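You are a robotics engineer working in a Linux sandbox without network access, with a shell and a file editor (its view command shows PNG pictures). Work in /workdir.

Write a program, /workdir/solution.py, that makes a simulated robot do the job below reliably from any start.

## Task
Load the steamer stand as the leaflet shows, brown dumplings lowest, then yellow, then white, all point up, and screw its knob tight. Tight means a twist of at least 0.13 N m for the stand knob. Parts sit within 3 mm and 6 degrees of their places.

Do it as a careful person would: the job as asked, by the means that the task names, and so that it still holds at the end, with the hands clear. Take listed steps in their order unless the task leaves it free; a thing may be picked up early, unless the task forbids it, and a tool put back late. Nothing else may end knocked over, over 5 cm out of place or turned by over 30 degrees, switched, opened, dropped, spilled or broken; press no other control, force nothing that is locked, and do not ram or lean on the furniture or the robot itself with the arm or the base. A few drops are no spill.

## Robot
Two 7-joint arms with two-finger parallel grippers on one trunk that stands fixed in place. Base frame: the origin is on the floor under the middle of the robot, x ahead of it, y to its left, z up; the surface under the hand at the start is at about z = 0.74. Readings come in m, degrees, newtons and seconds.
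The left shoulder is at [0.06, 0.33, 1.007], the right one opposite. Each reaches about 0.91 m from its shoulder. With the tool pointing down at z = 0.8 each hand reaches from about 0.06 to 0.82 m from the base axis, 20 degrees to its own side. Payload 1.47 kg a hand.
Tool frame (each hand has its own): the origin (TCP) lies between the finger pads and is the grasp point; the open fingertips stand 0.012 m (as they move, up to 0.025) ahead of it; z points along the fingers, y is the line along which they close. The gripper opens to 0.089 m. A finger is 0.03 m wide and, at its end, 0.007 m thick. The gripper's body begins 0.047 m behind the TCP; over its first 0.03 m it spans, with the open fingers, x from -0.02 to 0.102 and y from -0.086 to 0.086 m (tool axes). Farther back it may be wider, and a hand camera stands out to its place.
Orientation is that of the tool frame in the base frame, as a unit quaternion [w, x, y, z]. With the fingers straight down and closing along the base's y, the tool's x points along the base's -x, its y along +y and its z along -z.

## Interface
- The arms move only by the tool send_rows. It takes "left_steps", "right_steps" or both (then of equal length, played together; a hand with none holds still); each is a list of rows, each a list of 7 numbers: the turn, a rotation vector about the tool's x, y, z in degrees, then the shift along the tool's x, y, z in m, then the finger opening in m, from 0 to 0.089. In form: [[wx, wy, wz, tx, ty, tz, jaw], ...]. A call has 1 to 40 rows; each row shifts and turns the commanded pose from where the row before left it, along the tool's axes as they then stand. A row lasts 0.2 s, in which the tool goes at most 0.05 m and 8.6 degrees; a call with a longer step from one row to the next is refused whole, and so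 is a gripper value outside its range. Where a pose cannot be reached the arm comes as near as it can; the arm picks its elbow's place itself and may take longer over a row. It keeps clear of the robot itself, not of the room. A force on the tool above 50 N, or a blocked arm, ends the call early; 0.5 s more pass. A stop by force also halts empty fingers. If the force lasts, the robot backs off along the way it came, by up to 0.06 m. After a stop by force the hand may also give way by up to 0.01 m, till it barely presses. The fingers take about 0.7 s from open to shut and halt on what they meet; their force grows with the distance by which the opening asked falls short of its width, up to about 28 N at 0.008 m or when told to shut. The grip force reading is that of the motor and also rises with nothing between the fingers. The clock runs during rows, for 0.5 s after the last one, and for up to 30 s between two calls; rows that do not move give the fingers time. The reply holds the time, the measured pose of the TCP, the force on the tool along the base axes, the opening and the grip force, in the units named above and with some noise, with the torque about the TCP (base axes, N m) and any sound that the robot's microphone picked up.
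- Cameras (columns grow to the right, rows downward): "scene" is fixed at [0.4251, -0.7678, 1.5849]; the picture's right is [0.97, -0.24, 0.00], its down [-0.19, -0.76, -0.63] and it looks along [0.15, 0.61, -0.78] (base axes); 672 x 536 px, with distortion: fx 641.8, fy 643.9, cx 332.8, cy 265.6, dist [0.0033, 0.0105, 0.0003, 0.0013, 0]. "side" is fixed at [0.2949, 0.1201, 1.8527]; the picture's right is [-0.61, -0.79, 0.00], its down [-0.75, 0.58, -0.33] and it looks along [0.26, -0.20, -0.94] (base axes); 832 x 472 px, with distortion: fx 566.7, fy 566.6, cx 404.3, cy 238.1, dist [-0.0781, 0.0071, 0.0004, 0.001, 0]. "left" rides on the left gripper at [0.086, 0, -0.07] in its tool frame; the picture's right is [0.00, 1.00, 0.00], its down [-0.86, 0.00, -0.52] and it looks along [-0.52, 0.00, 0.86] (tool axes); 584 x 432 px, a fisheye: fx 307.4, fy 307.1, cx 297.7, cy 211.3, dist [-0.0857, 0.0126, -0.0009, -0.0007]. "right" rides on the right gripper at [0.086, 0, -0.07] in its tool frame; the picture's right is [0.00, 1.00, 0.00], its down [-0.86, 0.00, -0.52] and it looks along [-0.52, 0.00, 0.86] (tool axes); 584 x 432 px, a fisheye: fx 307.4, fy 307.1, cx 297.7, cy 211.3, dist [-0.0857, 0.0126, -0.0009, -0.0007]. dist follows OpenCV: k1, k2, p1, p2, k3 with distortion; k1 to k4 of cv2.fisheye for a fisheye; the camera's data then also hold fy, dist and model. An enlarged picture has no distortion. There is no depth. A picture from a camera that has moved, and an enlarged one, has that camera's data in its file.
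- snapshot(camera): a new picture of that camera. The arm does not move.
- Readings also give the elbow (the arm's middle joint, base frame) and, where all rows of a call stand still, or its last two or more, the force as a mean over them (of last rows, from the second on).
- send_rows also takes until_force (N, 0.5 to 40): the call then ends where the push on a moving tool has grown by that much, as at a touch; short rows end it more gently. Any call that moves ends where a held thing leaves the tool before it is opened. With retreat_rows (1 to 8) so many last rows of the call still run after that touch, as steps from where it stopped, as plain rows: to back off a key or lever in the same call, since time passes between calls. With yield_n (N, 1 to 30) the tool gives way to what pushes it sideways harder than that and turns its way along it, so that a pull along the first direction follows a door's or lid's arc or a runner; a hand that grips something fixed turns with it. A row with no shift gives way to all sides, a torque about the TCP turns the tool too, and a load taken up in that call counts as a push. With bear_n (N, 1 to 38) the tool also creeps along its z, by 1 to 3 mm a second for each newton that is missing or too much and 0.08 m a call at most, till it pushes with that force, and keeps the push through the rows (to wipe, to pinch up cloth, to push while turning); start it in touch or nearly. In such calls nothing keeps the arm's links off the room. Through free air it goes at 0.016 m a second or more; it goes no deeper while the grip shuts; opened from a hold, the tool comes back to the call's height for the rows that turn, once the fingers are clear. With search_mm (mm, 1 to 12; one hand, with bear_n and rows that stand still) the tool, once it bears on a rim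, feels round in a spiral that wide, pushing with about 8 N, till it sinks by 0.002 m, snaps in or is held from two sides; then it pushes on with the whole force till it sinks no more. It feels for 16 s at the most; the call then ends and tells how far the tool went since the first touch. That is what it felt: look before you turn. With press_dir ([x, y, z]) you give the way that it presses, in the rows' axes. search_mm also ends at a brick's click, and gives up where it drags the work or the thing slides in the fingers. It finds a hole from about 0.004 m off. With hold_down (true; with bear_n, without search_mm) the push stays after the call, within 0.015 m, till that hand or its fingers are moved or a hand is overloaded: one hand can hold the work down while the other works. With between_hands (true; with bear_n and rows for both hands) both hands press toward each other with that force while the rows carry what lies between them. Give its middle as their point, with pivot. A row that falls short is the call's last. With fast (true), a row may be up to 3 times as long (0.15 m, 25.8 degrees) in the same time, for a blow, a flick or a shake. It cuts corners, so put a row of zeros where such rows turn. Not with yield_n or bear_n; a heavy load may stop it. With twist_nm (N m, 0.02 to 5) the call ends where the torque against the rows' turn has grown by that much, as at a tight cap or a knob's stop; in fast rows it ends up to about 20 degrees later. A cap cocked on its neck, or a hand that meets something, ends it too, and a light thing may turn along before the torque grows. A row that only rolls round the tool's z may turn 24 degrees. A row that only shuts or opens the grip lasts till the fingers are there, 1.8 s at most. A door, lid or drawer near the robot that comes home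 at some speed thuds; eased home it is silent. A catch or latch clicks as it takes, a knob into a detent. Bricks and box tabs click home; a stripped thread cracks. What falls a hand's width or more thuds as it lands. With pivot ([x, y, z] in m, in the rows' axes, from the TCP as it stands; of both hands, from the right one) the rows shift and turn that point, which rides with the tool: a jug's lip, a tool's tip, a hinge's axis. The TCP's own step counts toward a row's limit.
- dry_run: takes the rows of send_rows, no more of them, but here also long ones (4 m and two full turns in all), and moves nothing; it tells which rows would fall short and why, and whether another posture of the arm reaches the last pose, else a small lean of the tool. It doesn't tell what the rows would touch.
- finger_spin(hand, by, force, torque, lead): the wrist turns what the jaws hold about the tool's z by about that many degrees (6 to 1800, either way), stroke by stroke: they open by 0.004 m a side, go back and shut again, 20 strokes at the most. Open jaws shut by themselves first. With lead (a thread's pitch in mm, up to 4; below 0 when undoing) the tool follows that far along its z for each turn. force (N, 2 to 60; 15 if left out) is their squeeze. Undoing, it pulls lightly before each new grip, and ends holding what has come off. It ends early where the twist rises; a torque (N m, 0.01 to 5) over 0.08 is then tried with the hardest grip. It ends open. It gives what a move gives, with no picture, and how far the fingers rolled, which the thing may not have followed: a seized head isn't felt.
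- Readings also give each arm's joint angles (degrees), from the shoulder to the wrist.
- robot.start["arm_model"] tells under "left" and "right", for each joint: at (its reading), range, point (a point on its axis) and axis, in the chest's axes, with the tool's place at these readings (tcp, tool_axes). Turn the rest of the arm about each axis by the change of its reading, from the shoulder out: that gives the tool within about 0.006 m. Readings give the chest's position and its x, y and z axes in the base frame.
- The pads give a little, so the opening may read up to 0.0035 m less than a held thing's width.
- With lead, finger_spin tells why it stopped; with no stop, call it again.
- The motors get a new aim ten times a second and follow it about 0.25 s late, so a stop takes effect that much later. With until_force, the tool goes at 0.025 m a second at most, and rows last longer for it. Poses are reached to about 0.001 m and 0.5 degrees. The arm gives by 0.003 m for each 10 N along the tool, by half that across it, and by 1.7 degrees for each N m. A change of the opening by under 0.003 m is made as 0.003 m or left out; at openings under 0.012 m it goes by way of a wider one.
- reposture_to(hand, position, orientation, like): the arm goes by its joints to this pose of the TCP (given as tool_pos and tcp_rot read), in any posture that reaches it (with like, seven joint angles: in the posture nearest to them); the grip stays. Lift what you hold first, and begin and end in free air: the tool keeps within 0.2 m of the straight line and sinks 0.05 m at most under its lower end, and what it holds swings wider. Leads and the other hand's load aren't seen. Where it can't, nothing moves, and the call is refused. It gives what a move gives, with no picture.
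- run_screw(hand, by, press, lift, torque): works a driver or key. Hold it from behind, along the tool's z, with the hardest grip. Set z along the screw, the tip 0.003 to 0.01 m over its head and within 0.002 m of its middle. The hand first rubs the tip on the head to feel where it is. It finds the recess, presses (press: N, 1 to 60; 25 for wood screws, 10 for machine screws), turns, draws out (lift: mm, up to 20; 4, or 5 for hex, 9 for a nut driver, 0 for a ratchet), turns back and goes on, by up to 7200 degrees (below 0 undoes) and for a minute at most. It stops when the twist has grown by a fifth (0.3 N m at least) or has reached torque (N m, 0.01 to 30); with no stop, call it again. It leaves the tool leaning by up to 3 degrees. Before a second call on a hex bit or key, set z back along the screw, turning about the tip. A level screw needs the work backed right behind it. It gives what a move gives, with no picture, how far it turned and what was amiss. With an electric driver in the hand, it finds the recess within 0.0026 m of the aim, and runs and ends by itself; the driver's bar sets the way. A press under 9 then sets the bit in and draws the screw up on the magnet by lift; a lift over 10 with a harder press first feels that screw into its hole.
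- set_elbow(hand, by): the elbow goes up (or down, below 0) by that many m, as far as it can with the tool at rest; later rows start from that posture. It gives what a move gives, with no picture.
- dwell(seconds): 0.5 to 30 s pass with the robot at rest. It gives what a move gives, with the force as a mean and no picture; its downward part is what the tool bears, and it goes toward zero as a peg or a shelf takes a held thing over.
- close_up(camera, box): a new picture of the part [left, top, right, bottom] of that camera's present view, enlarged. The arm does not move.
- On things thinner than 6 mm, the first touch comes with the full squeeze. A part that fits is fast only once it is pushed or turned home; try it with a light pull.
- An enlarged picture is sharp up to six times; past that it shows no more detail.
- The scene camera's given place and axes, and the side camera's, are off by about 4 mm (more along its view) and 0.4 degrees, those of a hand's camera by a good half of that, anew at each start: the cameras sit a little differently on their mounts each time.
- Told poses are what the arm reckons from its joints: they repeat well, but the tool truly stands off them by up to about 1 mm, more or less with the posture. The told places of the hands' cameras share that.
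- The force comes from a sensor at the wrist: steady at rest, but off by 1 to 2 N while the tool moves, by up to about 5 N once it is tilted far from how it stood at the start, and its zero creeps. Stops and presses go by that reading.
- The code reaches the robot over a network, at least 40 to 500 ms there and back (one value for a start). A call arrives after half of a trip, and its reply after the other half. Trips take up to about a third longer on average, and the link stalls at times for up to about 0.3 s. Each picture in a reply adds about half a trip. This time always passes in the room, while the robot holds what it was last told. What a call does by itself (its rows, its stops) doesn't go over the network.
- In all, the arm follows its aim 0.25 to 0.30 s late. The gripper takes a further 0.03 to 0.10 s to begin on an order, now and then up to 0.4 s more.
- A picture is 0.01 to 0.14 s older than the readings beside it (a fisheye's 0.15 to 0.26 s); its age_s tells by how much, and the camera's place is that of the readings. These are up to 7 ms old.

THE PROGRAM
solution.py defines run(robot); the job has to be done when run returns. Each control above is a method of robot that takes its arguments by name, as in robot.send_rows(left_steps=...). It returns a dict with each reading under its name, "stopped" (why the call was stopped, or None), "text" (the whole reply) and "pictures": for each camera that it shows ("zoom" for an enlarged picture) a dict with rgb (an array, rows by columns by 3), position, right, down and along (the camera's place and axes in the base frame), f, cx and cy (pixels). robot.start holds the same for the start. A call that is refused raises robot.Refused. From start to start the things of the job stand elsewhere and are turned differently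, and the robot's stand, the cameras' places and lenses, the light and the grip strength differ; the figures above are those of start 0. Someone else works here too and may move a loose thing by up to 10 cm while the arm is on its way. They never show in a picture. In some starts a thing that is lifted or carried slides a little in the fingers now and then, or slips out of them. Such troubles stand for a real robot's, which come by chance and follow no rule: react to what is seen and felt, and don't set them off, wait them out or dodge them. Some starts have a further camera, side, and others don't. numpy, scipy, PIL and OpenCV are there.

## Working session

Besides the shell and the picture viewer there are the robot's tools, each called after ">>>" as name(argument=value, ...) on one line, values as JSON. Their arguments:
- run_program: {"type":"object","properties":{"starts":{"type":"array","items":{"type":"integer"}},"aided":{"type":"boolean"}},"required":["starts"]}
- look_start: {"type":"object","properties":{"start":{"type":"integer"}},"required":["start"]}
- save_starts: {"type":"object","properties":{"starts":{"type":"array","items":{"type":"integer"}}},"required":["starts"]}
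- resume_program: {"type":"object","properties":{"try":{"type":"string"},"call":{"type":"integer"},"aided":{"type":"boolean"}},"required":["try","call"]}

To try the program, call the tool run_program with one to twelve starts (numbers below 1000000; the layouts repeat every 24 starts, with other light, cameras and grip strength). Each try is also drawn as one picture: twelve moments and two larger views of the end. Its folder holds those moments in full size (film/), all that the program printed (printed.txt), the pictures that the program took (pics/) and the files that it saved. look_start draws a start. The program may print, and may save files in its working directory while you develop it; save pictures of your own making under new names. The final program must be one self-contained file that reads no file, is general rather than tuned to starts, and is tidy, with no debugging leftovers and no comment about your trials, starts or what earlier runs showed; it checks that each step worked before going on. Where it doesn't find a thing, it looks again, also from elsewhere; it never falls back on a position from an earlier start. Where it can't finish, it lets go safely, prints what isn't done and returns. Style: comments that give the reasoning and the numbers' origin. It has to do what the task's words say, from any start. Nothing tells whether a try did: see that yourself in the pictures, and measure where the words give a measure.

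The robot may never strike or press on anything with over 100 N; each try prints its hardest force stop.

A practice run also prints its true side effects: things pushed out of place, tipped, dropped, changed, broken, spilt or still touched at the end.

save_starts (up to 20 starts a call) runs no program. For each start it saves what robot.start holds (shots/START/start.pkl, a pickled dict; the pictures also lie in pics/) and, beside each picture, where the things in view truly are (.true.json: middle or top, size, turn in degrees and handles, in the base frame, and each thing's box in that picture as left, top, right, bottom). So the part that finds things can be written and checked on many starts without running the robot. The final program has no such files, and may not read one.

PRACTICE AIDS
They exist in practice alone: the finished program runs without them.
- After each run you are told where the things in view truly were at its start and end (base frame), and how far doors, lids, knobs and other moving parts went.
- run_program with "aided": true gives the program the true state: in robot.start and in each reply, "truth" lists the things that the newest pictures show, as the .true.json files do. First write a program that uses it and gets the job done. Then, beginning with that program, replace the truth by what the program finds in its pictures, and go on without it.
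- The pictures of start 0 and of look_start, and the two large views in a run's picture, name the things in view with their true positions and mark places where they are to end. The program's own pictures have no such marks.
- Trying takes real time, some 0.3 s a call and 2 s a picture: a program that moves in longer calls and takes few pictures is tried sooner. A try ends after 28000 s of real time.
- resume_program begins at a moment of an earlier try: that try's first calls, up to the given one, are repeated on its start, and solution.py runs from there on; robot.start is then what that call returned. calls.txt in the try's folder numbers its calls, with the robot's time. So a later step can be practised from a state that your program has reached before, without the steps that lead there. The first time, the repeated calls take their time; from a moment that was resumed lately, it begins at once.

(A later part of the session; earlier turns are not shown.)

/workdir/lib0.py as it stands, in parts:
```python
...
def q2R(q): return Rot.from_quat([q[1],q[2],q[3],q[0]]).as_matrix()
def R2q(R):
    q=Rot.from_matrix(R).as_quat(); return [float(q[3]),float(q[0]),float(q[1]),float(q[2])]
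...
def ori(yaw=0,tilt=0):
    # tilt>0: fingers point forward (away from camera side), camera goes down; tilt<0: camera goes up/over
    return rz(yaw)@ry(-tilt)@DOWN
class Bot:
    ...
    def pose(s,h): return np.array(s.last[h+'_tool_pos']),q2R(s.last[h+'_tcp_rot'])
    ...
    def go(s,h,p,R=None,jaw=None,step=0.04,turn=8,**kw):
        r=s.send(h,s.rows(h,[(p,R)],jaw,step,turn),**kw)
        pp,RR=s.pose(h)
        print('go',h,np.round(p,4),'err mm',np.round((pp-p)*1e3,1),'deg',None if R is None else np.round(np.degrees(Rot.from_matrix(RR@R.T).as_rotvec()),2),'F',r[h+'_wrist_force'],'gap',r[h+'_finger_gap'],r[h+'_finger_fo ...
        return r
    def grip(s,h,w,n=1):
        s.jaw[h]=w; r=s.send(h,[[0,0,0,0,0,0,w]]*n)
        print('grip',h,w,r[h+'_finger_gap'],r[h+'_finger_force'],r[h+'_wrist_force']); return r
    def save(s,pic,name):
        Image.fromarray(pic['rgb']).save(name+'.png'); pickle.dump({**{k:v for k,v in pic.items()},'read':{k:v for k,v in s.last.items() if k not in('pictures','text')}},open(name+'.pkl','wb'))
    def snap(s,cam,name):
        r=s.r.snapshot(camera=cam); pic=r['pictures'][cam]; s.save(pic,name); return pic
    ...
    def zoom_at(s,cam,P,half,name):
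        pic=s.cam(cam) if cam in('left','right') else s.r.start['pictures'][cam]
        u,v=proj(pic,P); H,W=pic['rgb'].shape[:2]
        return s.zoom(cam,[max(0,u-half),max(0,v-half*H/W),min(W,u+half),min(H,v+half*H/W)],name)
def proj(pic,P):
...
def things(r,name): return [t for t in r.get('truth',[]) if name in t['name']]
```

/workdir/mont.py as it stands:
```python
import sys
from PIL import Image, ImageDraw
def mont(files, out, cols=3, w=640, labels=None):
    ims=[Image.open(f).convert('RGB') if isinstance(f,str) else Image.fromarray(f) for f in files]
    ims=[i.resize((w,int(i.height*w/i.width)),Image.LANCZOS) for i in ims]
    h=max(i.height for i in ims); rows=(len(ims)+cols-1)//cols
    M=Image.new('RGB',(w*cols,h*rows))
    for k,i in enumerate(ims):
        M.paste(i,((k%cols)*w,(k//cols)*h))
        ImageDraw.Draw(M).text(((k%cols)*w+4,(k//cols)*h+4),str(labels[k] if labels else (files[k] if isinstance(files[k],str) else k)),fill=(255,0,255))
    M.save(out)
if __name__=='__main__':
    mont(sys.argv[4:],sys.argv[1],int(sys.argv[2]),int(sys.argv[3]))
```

View /workdir/m1.png

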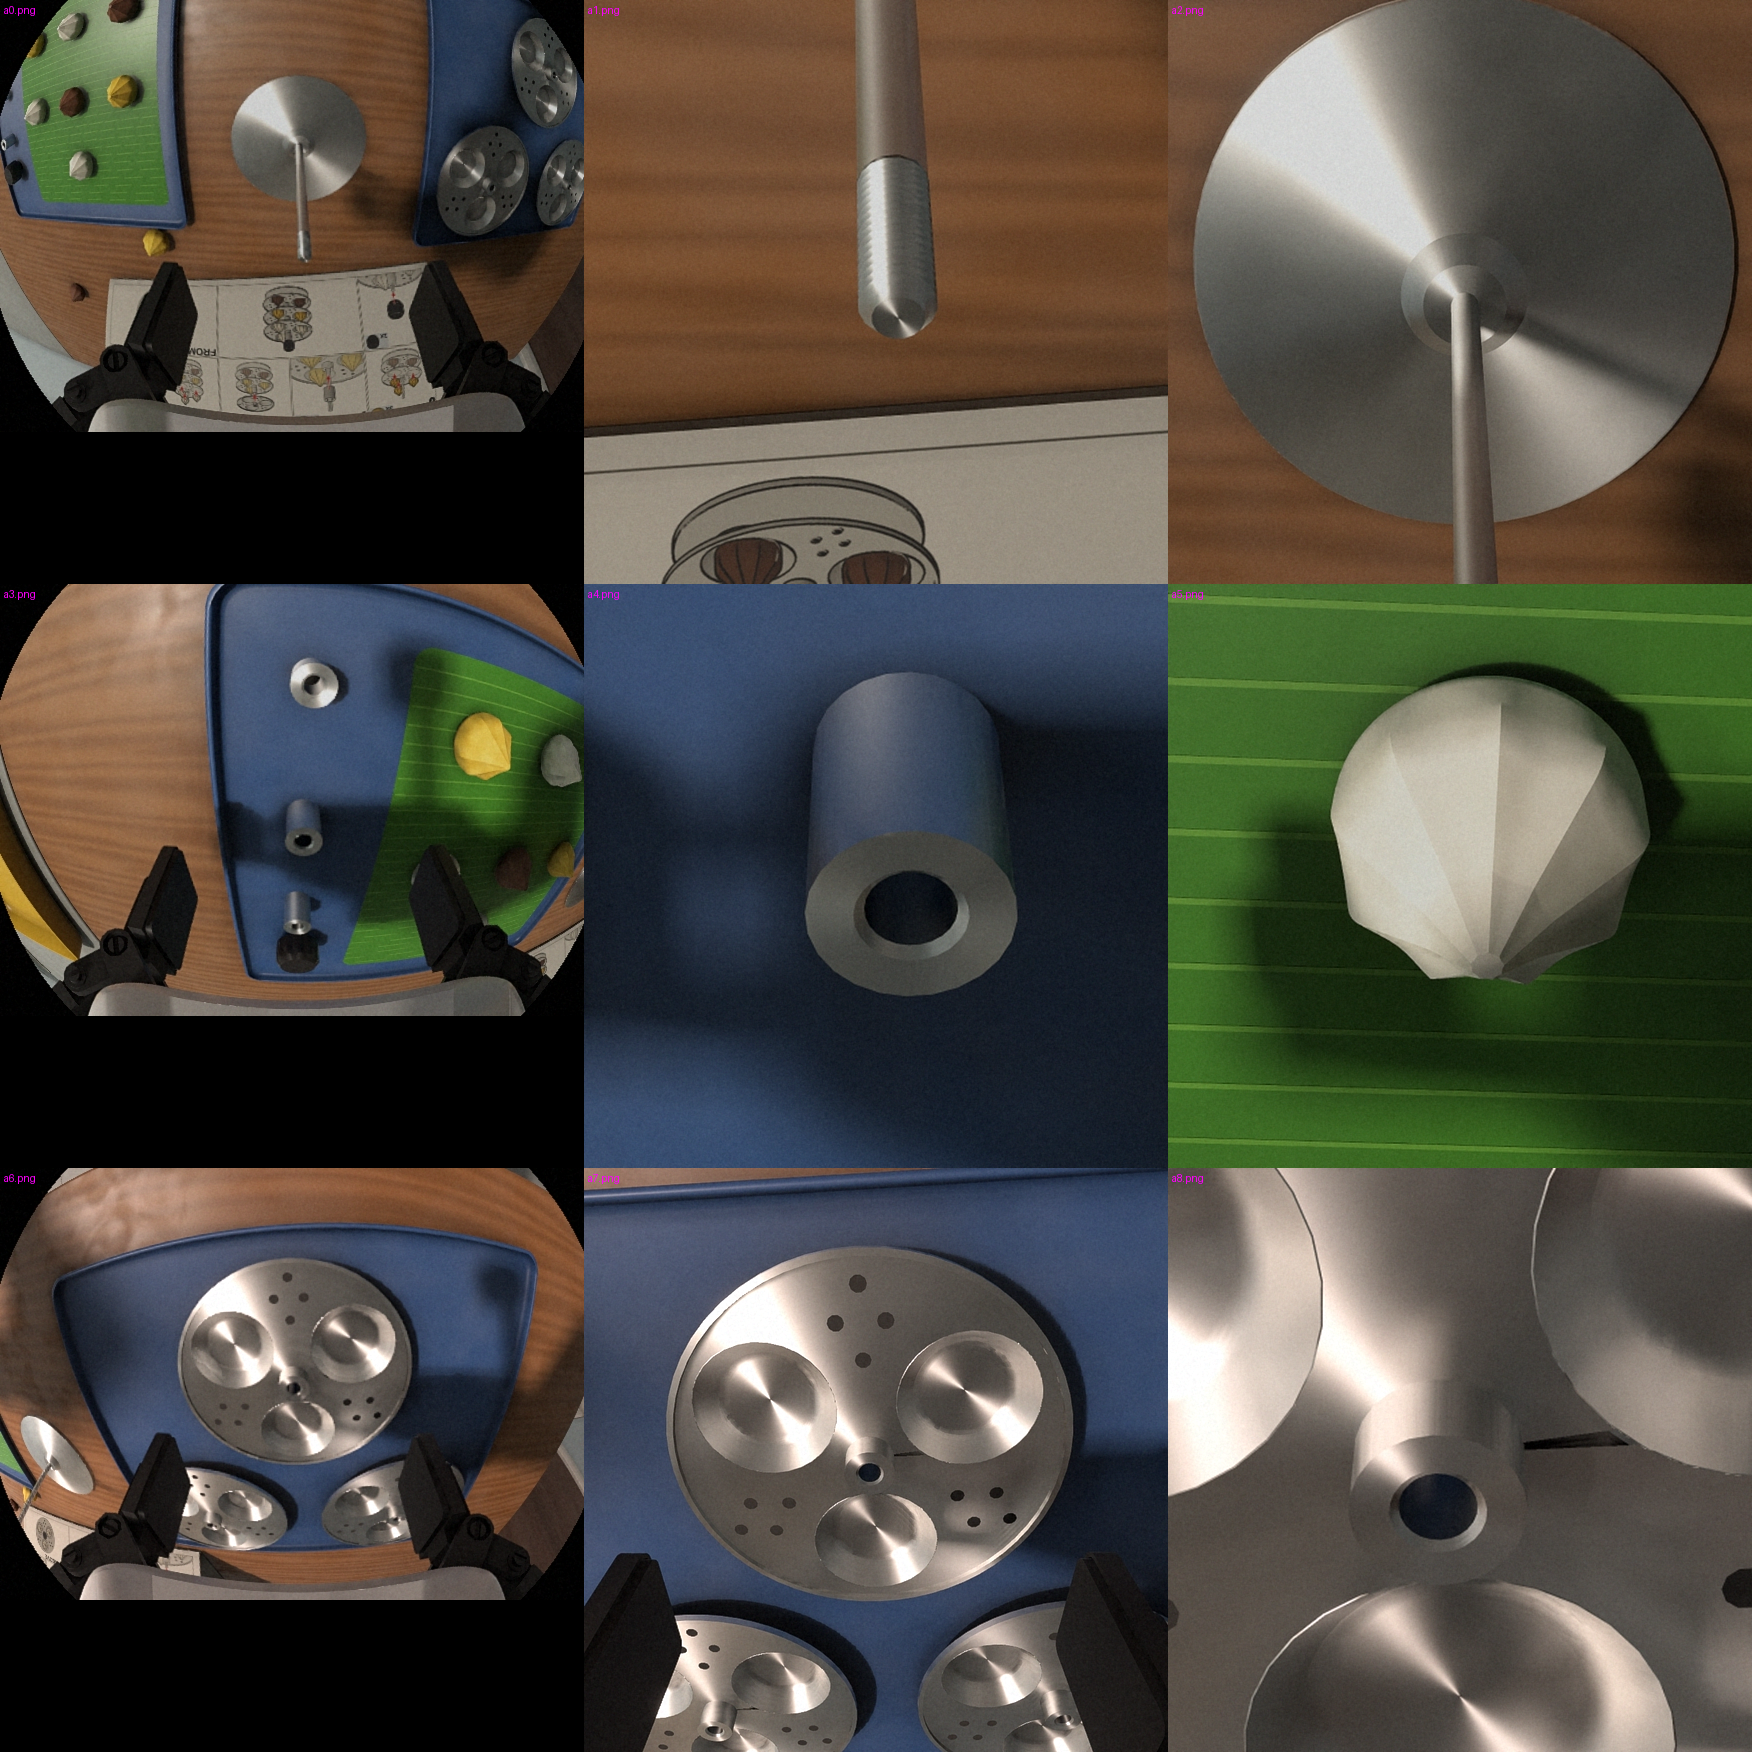

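View /workdir/m2.png

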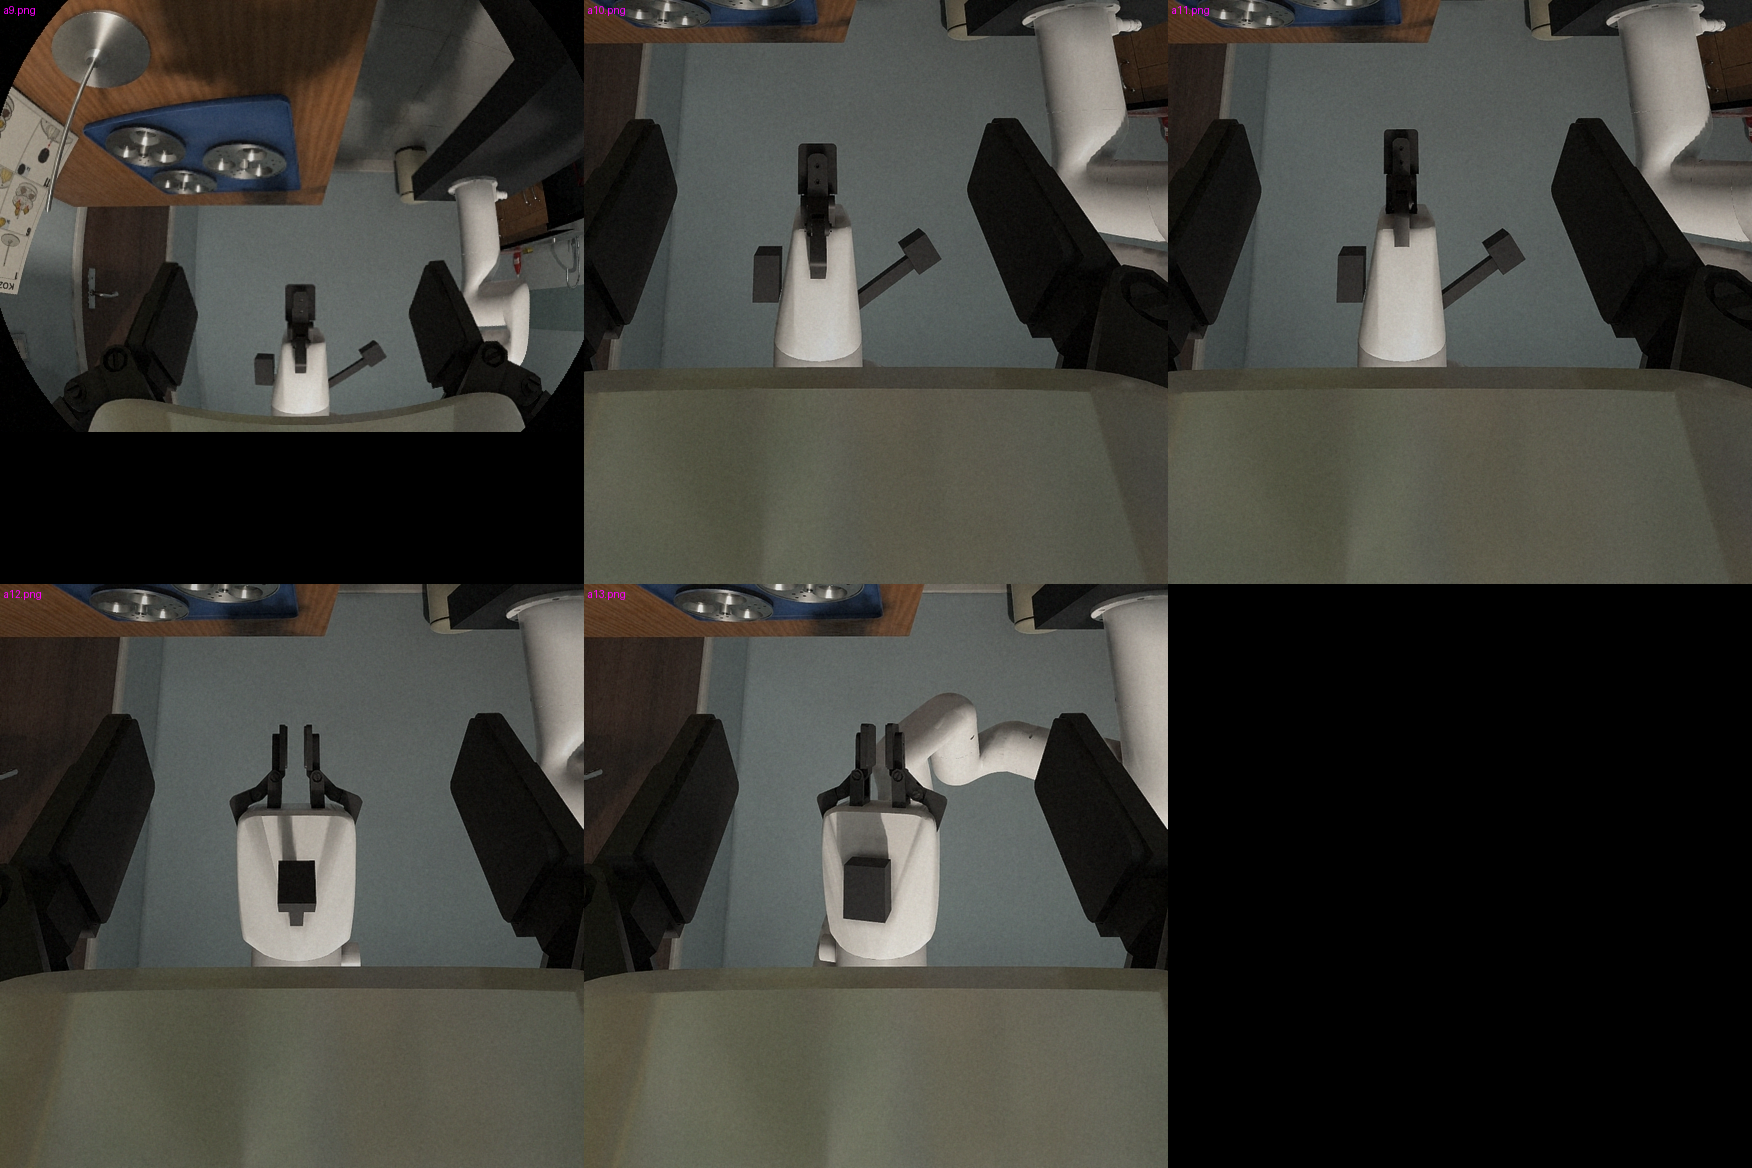

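```bash
cd /workdir; cat >> lib0.py <<'EOF'
class Kin:
    def __init__(s,start,h):
        m=start['arm_model'][h]; s.at=np.array(m['at']); s.rng=np.array(m['range']); C=np.array(start['chest position'])
        s.pt=np.array(m['point'])+C; s.ax=np.array(m['axis']); s.ax/=np.linalg.norm(s.ax,axis=1)[:,None]
        s.p0=np.array(m['tcp'])+C; s.R0=np.array(m['tool_axes']).T
    def fk(s,q):
        R=np.eye(3); t=np.zeros(3); P=[];A=[]
        Rs=Rot.from_rotvec(s.ax*np.radians(q-s.at)[:,None]).as_matrix()
        for i in range(7):
            P.append(R@s.pt[i]+t); A.append(R@s.ax[i])
            t=t+R@(s.pt[i]-Rs[i]@s.pt[i]); R=R@Rs[i]
        return R@s.p0+t,R@s.R0,np.array(P),np.array(A)
    def ik(s,p,R,q0):
        q=np.array(q0,float)
        for it in range(100):
            pp,RR,P,A=s.fk(q); e=np.r_[p-pp,0.3*Rot.from_matrix(R@RR.T).as_rotvec()]
            if np.linalg.norm(e)<1e-4: return q
            J=np.vstack([np.cross(A,pp-P).T,0.3*A.T])
            dq=np.degrees(J.T@np.linalg.solve(J@J.T+1e-4*np.eye(6),e)); dq*=min(1,15/np.abs(dq).max())
            q=np.clip(q+dq,s.rng[:,0]+3,s.rng[:,1]-3)
        return None
def rep(b,h,p,R,like):
    b.last=b.r.reposture_to(hand=h,position=list(map(float,p)),orientation=R2q(R),like=list(map(float,like)))
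    print('rep',h,b.last['stopped'],b.last[h+'_tool_pos'],b.last[h+'_joint angles'],b.last['time_s'])
EOF
cat > t1.py <<'EOF'
exec(open('lib0.py').read())
d=pickle.load(open('shots/0/start.pkl','rb'))
np.set_printoptions(precision=3,suppress=True,linewidth=150)
for h,sg in(('left',1),('right',-1)):
    k=Kin(d,h); print(h,k.fk(np.zeros(7)))
    for yaw,tilt,j7 in[(180,0,0),(180,-30,0),(90,0,-90),(90,0,90),(45,40,-130),(45,40,130),(-45,40,-130),(-45,40,130)]:
        print(yaw,tilt,j7,k.ik(np.array([0.6,0.33*sg,0.85]),ori(yaw,tilt),[0,0,0,100,0,70,j7]))
EOF
python3 t1.py
```

```text
left (array([-0.041,  0.33 ,  1.889]), array([[-1., -0.,  0.],
       [ 0., -1., -0.],
       [ 0., -0.,  1.]]), array([[ 0.06 ,  0.33 ,  1.007],
       [ 0.06 ,  0.33 ,  1.007],
       [ 0.06 ,  0.33 ,  1.3  ],
       [ 0.112,  0.33 ,  1.3  ],
       [ 0.035,  0.33 ,  1.643],
       [ 0.035,  0.33 ,  1.643],
       [-0.041,  0.33 ,  1.74 ]]), array([[ 0.,  0., -1.],
       [-0.,  1.,  0.],
       [ 0., -0., -1.],
       [-0.,  1., -0.],
       [-0., -0., -1.],
       [-0.,  1., -0.],
       [-0.,  0., -1.]]))
180 0 0 [  0.005  21.      0.004 109.764  -0.008  49.228   0.   ]
180 -30 0 [  0.016  11.884  -0.012 137.948  -0.034   0.159   0.026]
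90 0 -90 [  0.006  20.992   0.005 109.775  -0.008  49.224 -89.998]
90 0 90 None
45 40 -130 [  5.748  14.322   1.058 127.161 -72.099  32.289 -66.869]
45 40 130 None
-45 40 -130 None
-45 40 130 [ -5.744  14.326  -1.052 127.153  72.071  32.295  66.877]
right (array([-0.041, -0.33 ,  1.889]), array([[-1., -0.,  0.],
       [ 0., -1.,  0.],
       [ 0.,  0.,  1.]]), array([[ 0.06 , -0.33 ,  1.007],
       [ 0.06 , -0.33 ,  1.007],
       [ 0.06 , -0.33 ,  1.3  ],
       [ 0.113, -0.33 ,  1.3  ],
       [ 0.035, -0.33 ,  1.642],
       [ 0.035, -0.33 ,  1.642],
       [-0.041, -0.33 ,  1.74 ]]), array([[ 0.,  0.,  1.],
       [ 0.,  1.,  0.],
       [-0., -0.,  1.],
       [ 0.,  1.,  0.],
       [-0.,  0.,  1.],
       [ 0.,  1., -0.],
       [ 0.,  0.,  1.]]))
180 0 0 [ -0.004  20.997  -0.004 109.763  -0.004  49.237  -0.006]
180 -30 0 [ -0.01   11.874   0.004 137.963   0.02    0.159  -0.028]
90 0 -90 None
90 0 90 [ -0.001  20.994  -0.002 109.768  -0.005  49.235  90.001]
45 40 -130 None
45 40 130 [ -5.732  14.314  -1.073 127.172  72.074  32.292  66.882]
-45 40 -130 [  5.746  14.326   1.063 127.147 -72.063  32.299 -66.896]
-45 40 130 None
```

```bash
cd /workdir; cat > exp/e3.py <<'EOF'
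def run(robot):
    b=Bot(robot); T=robot.start
    st=np.array(things(T,'stand')[0]['centre']); st[2]=0.74
    KL=Kin(T,'left'); KR=Kin(T,'right')
    p=np.array([0.45,0.15,0.97]); R=ori(0)
    b.go('left',p,R,jaw=0.016); b.go('left',p,R)
    # right camera level, looking at left gripper
    R=ori(90,58.8); p=np.array([0.43,-0.10,1.07])
    q=KR.ik(p,R,[0,0,0,100,70,40,60]); rep(b,'right',p,R,q)
    b.zoom_at('right',[0.43,0.15,1.02],110,'b0')
    pickle.dump(b.pose('left'),open('b0pose.pkl','wb'))
    b.zoom_at('right',[0.45,0.15,0.975],50,'b1')
    b.go('left',[0.45,0.15,0.97],ori(90))
    b.zoom_at('right',[0.45,0.15,1.0],100,'b2')
    b.grip('left',0.04)
    b.zoom_at('right',[0.45,0.15,1.0],100,'b3')
    # low view of plate from the front
    b.go('right',[0.45,-0.3,1.0],ori(45,30))
    R=ori(-10,55); p=np.array([0.45,0.22,0.815])
    q=KL.ik(p+[0,0,0.1],R,[0,0,0,100,70,40,60]); print(q); rep(b,'left',p+[0,0,0.1],R,q)
    b.go('left',p,R,jaw=0.089)
    b.zoom_at('left',[0.534,0.206,0.755],130,'b4'); b.zoom_at('left',[0.534,0.206,0.76],45,'b5')
    b.go('left',p+[0,0,0.1],R)
    R=ori(-25,52); p=np.array([0.57,-0.03,0.805]); b.go('left',p+[0,0,0.1],R); b.go('left',p,R)
    b.zoom_at('left',st+[0,0,0.008],130,'b6'); b.zoom_at('left',st+[0,0,0.008],45,'b7')
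    b.go('left',p+[0,0,0.12],R); b.zoom_at('left',st+[0,0,0.15],45,'b8')
    b.go('left',[0.5,0.2,1.0],R)
    R=ori(25,55); p=np.array([0.46,-0.31,0.80]); b.go('right',p+[0,0,0.1],R); b.go('right',p,R)
    b.zoom_at('right',[0.492,-0.294,0.759],55,'b9')
    b.go('right',p+[0,0,0.1],R)
    R=ori(80,52); p=np.array([0.63,-0.49,0.80]); b.go('right',p+[0,0,0.1],R); b.go('right',p,R)
    b.snap('right','b10'); b.zoom_at('right',[0.645,-0.445,0.755],55,'b11')
EOF
cat lib0.py exp/e3.py > solution.py
```

```text
(no output)
```

>>> run_program(starts=[0], aided=true)

```text
start 0: the program ran to its end; ended at 41 s after 30 calls; force stops 0; side effects: none; picture: runs/005_start0/film.png
truly, at the start (base frame, m): steamer stand middle [0.645, -0.067, 0.819], turned -99.0 degrees; steamer plate middle [0.534, 0.206, 0.755], turned -87.0 degrees; brown dumpling middle [0.496, -0.224, 0.759], turned 87.0 degrees; brown dumpling middle [0.577, -0.298, 0.759], turned 127.0 degrees; brown dumpling middle [0.863, -0.427, 0.755], turned 159.0 degrees; spacer sleeve middle [0.465, -0.446, 0.755], turned 87.0 degrees; steamer plate middle [0.668, 0.293, 0.755], turned -87.0 degrees; yellow dumpling middle [0.581, -0.228, 0.759], turned 96.0 degrees; yellow dumpling middle [0.752, -0.227, 0.755], turned 174.0 degrees; yellow dumpling middle [0.489, -0.364, 0.759], turned 176.0 degrees; spacer sleeve middle [0.531, -0.449, 0.755], turned 87.0 degrees; steamer plate middle [0.676, 0.133, 0.755], turned -87.0 degrees; white dumpling middle [0.65, -0.303, 0.759], turned -157.0 degrees; white dumpling middle [0.492, -0.294, 0.759], turned 145.0 degrees; white dumpling middle [0.574, -0.368, 0.759], turned -175.0 degrees; spacer sleeve middle [0.597, -0.452, 0.755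], turned 87.0 degrees
truly, at the end (base frame, m): steamer stand middle [0.645, -0.067, 0.819], turned -99.0 degrees; steamer plate middle [0.534, 0.206, 0.755], turned -87.0 degrees; brown dumpling middle [0.496, -0.224, 0.759], turned 87.0 degrees; brown dumpling middle [0.577, -0.298, 0.759], turned 127.0 degrees; brown dumpling middle [0.863, -0.427, 0.755], turned 159.0 degrees; spacer sleeve middle [0.465, -0.446, 0.755], turned 87.0 degrees; steamer plate middle [0.668, 0.293, 0.755], turned -87.0 degrees; yellow dumpling middle [0.581, -0.228, 0.759], turned 96.0 degrees; yellow dumpling middle [0.752, -0.227, 0.755], turned 174.0 degrees; yellow dumpling middle [0.489, -0.364, 0.759], turned 176.0 degrees; spacer sleeve middle [0.531, -0.449, 0.755], turned 87.0 degrees; steamer plate middle [0.676, 0.133, 0.755], turned -87.0 degrees; white dumpling middle [0.65, -0.303, 0.759], turned -157.0 degrees; white dumpling middle [0.492, -0.294, 0.759], turned 145.0 degrees; white dumpling middle [0.574, -0.368, 0.759], turned -175.0 degrees; spacer sleeve middle [0.597, -0.452, 0.755], turned 87.0 degrees
.   -0.23 -0.11] F [0.0, 0.2, -0.1] gap 0.0156 0.1 q [26.3, -7.7, -1.5, 125.0, -0.4, 62.5, -155.0] []
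rep right None [0.4302, -0.0999, 1.0699] [4.3, -18.0, 1.7, 134.2, 63.8, 72.3, 69.9] 5.3
go left [0.45 0.15 0.97] err mm [ 0.  -0.4  0. ] deg [-0.32 -0.16  0.16] F [0.0, -0.1, -0.1] gap 0.0156 0.0 q [20.5, -7.8, 4.0, 125.0, 0.9, 62.4, -65.7] []
grip left 0.04 0.0395 0.1 [-0.1, 0.0, -0.1]
go right [ 0.45 -0.3   1.  ] err mm [ 0.2  0.  -0.4] deg [ 0.23 -0.3   0.09] F [-0.3, 0.8, 0.0] gap 0.0889 0.1 q [-15.8, -30.7, 8.6, 147.0, 37.9, 50.2, 105.8] []
[-19.16524582 -26.03528285  43.07139175 154.2310082  170.11059435
   8.29985084  30.18901814]
rep left None [0.4499, 0.22, 0.9153] [-19.8, -26.3, 44.0, 154.1, 169.9, 8.1, 30.9] 18.1
go left [0.45  0.22  0.815] err mm [ 0.2  0.5 -0.5] deg [ 0.   -0.14 -0.21] F [0.5, 1.3, -0.3] gap 0.0885 0.1 q [-61.8, -31.2, 92.9, 158.6, 175.5, 30.4, 40.9] []
go left [0.45  0.22  0.915] err mm [ 0.2 -0.2 -0.4] deg [0.02 0.12 0.04] F [0.8, 1.0, -0.4] gap 0.0885 0.2 q [-28.3, -31.9, 56.9, 155.8, 155.8, 10.5, 53.2] []
go left [ 0.57  -0.03   0.905] err mm [ 0.  -0.7  1.5] deg [0.02 0.02 0.21] F [0.4, 0.9, -0.1] gap 0.0885 0.1 q [-94.2, -32.2, 133.5, 108.3, 139.2, -0.2, 70.4] []
go left [ 0.57  -0.03   0.805] err mm [-0.4 -0.1 -0.3] deg [ 0.05 -0.04 -0.41] F [0.5, 0.7, -0.2] gap 0.0885 0.1 q [-91.1, -49.5, 128.7, 109.6, 154.0, 13.3, 68.0] []
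go left [ 0.57  -0.03   0.925] err mm [0.3 0.3 0. ] deg [-0.14 -0.21  0.16] F [0.7, 1.0, -0.3] gap 0.0885 0.0 q [-95.0, -29.3, 135.1, 108.3, 134.5, -2.5, 73.0] []
go left [0.5 0.2 1. ] err mm [0.6 0.1 0.1] deg [ 0.04  0.12 -0.05] F [0.6, 1.1, -0.2] gap 0.0885 0.1 q [6.6, -23.0, 17.7, 149.9, 90.5, 5.8, 93.6] []
go right [ 0.46 -0.31  0.9 ] err mm [ 0.  -0.5 -0.7] deg [-0.47  0.03 -0.12] F [-0.4, 0.9, -0.5] gap 0.0889 0.0 q [-0.3, -20.9, -0.7, 161.0, 118.9, 23.7, 42.8] []
go right [ 0.46 -0.31  0.8 ] err mm [-0.3  0.1  0.7] deg [ 0.08 -0.11 -0.11] F [-0.4, 0.9, -0.6] gap 0.0889 0.0 q [-5.3, 1.3, -1.4, 159.2, 137.5, 39.5, 16.0] []
go right [ 0.46 -0.31  0.9 ] err mm [ 0.  -0.1  0. ] deg [ 0.06 -0.01 -0.1 ] F [-0.4, 1.1, -0.3] gap 0.0889 0.0 q [-0.7, -21.0, -0.4, 161.0, 118.4, 24.1, 43.6] []
go right [ 0.63 -0.49  0.9 ] err mm [ 0.4  1.2 -1.2] deg [0.17 0.22 0.64] F [0.0, 0.9, 1.1] gap 0.0889 0.1 q [-23.0, 44.6, -15.6, 74.6, 55.1, 94.3, 50.1] []
go right [ 0.63 -0.49  0.8 ] err mm [ 1.  -0.7  0.4] deg [ 0.2  -0.23 -0.3 ] F [0.0, 0.8, 0.3] gap 0.0889 0.1 q [-22.3, 53.0, -15.8, 76.3, 58.4, 87.5, 42.8] []
```

```bash
cd /workdir; cat > rect.py <<'EOF'
exec(open('/workdir/lib0.py').read())
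import cv2
def load(f): return pickle.load(open(f+'.pkl','rb'))
def rect(pic,O,ex,ey,xr,yr,s,grid=10,gain=1.0):
    """plane through O; xr,yr in mm; s px/mm; ey points up in the picture"""
    xs=np.arange(xr[0],xr[1],1/s); ys=np.arange(yr[1],yr[0],-1/s)
    P=np.asarray(O)+xs[None,:,None]*1e-3*np.asarray(ex)+ys[:,None,None]*1e-3*np.asarray(ey)
    uv=proj(pic,P).astype(np.float32); im=cv2.remap(pic['rgb'],uv[...,0],uv[...,1],cv2.INTER_CUBIC)
    im=(255*(im/255.)**(1/gain)).astype(np.uint8)
    if grid:
        o=im.copy()
        for x in np.arange(np.ceil(xr[0]/grid)*grid,xr[1],grid):
            u=int(round((x-xr[0])*s)); cv2.line(o,(u,0),(u,im.shape[0]),(0,255,0),1); cv2.putText(im,'%g'%x,(u+1,10),0,0.33,(255,0,255),1)
        for y in np.arange(np.ceil(yr[0]/grid)*grid,yr[1],grid):
            v=int(round((yr[1]-y)*s)); cv2.line(o,(0,v),(im.shape[1],v),(0,255,0),1); cv2.putText(im,'%g'%y,(0,v-1),0,0.33,(255,0,255),1)
        im=cv2.addWeighted(im,0.75,o,0.25,0)
    return im
def hcat(ims,out):
    h=max(i.shape[0] for i in ims); Image.fromarray(np.hstack([np.pad(i,((0,h-i.shape[0]),(0,4),(0,0))) for i in ims])).save(out)
def upright(pic,O,xr,yr,s,grid,gain=1.0):
    d=np.asarray(O)-pic['position']; print('elev',np.degrees(np.arctan2(-d[2],np.hypot(*d[:2]))),np.linalg.norm(d)); d[2]=0; d/=np.linalg.norm(d)
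    return rect(pic,O,np.cross(d,[0,0,1]),[0,0,1],xr,yr,s,grid,gain)
EOF
cat > t1.py <<'EOF'
exec(open('rect.py').read())
D='runs/005_start0/'
ims=[]
for n in('b0','b2','b3'):
    pic=load(D+n); p=np.array(pic['read']['left_tool_pos']); R=q2R(pic['read']['left_tcp_rot'])
    ims.append(rect(pic,p,R[:,0] if n=='b0' else R[:,1],-R[:,2],(-70,120) if n=='b0' else (-70,70),(-35,140),4,10,1.8))
hcat(ims,'m1.png')
from mont import mont
mont([D+f'b{i}.png' for i in (4,5,6,7,8,9,10,11)],'m2.png',4,450)
EOF
python3 t1.py
```

```text
(no output)
```

View /workdir/m1.png

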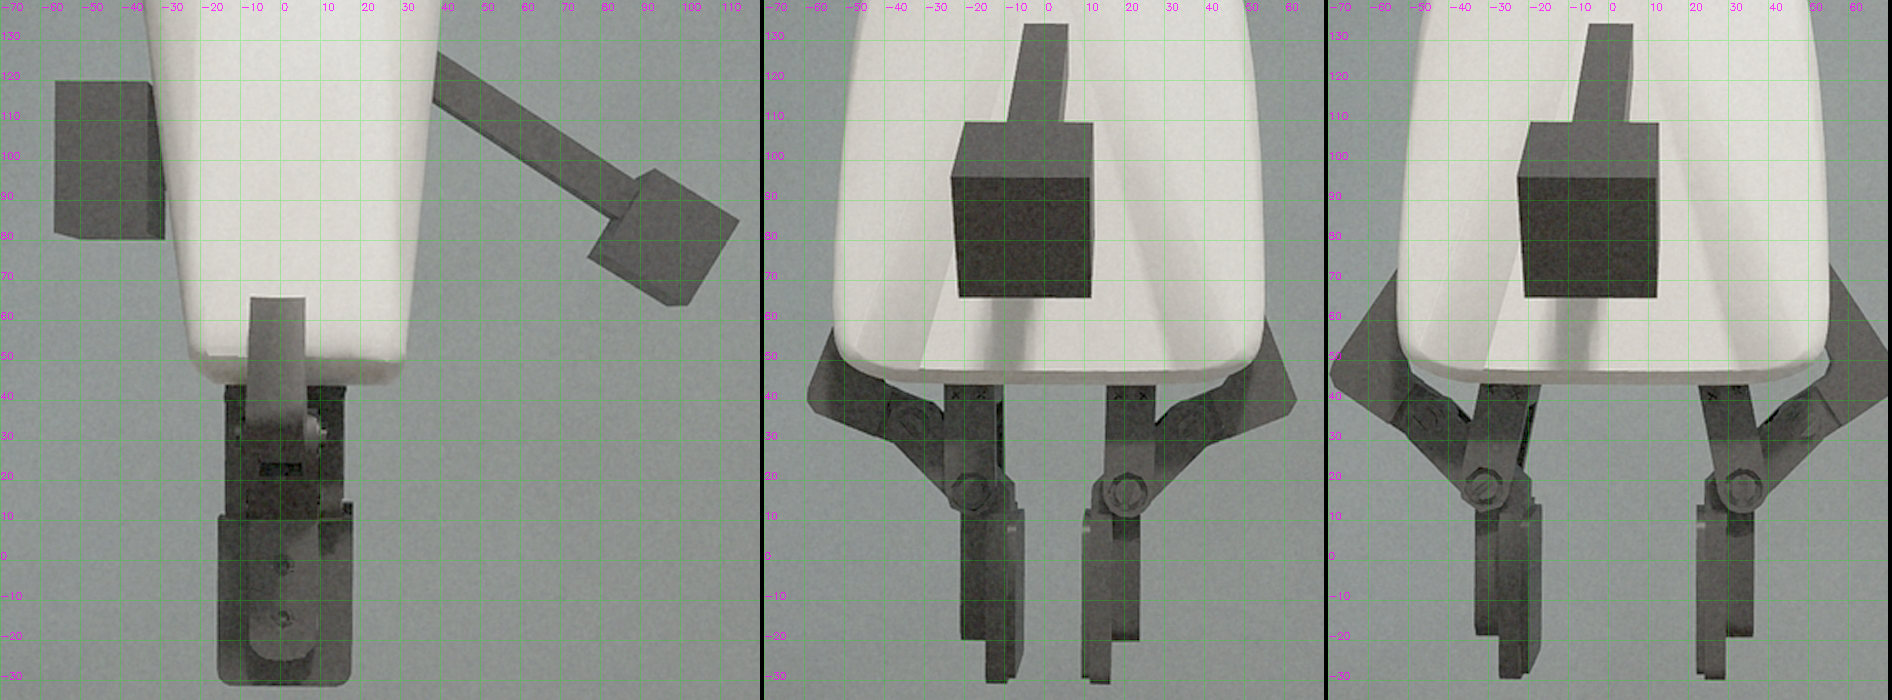

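View /workdir/m2.png

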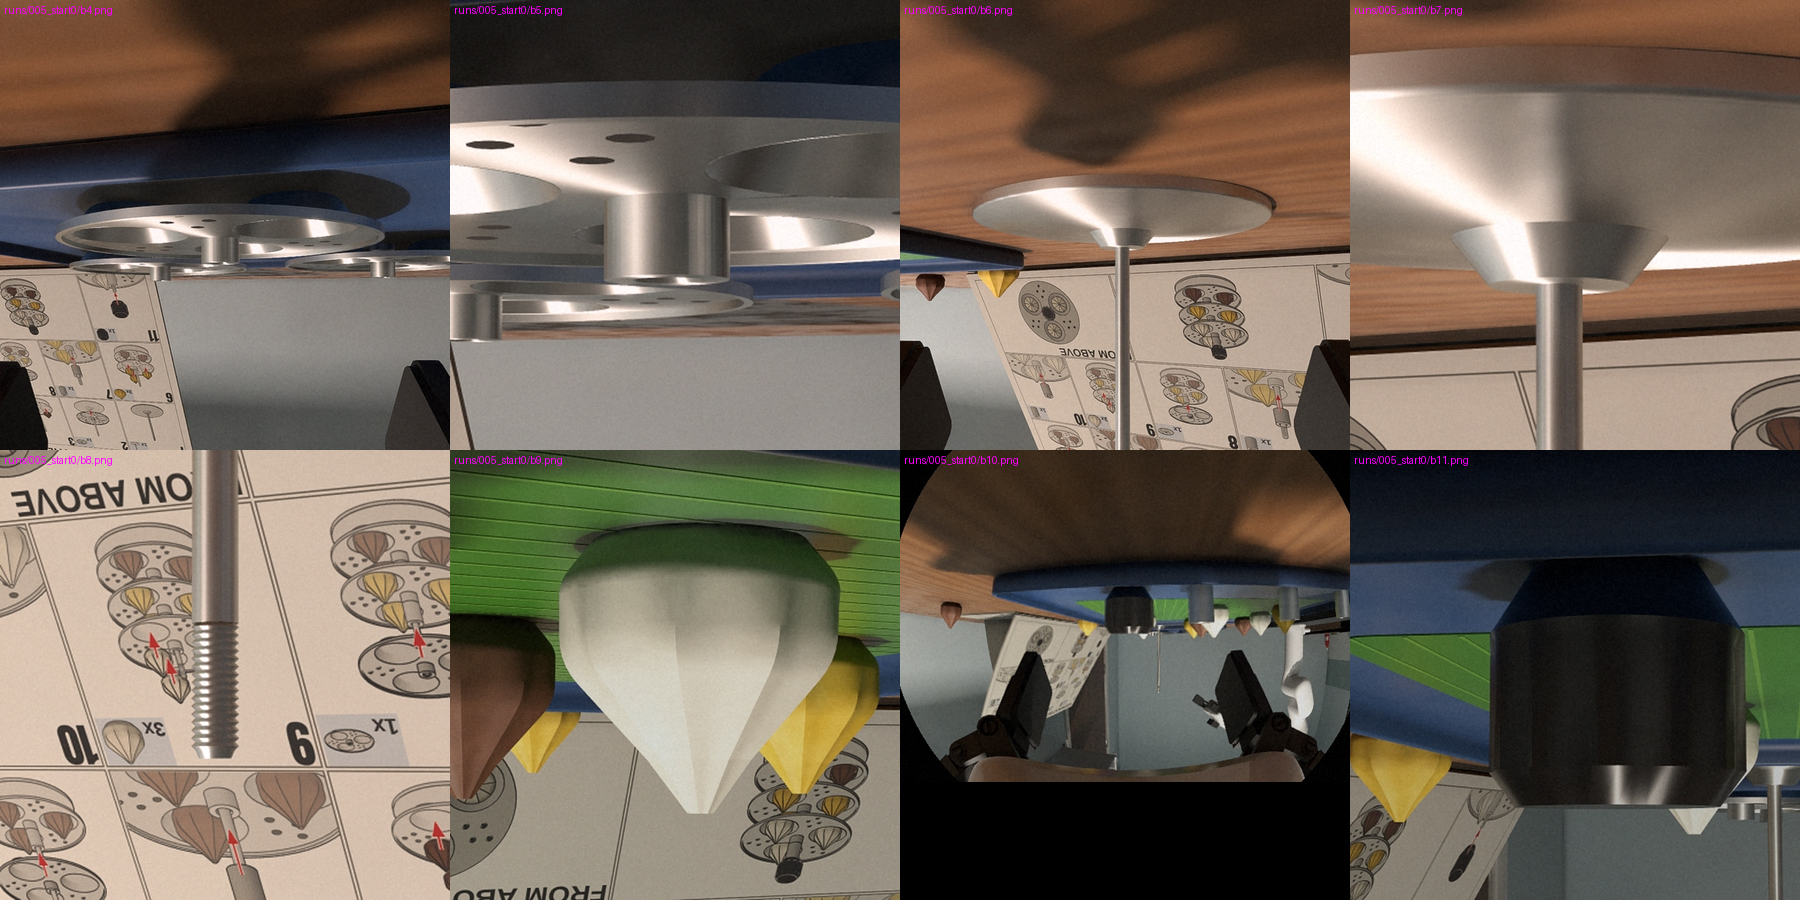

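```bash
cd /workdir; cat > t1.py <<'EOF'
exec(open('rect.py').read())
D='runs/005_start0/'
ims=[upright(load(D+'b5'),[0.534,0.206,0.744],(-16,16),(0,30),12,2,1.3),
upright(load(D+'b7'),[0.645,-0.067,0.74],(-18,18),(-4,26),12,2,1.3),
upright(load(D+'b8'),[0.645,-0.067,0.87],(-10,10),(4,34),12,2,1.3),
upright(load(D+'b9'),[0.492,-0.294,0.744],(-20,20),(-4,36),12,2,1.3)]
hcat(ims,'m1.png')
D='runs/004_start0/'
ims=[rect(load(D+'a7'),[0.534,0.206,0.756],[0,-1,0],[1,0,0],(-75,75),(-75,75),6,10,1.3),rect(load(D+'a8'),[0.534,0.206,0.766],[0,-1,0],[1,0,0],(-12,12),(-12,12),18,1,1.5),rect(load(D+'a4'),[0.531,-0.449,0.766],[0,-1,0],[1,0,0],(-12,12),(-12,12),18,1,1.5)]
hcat(ims,'m2.png')
EOF
python3 t1.py
```

```text
elev 12.081123420248561 0.19541663184079297
elev 11.849598215244193 0.19576968611100137
elev 8.981598427145517 0.19344435892524758
elev 10.577287717682614 0.14545518210087946
```

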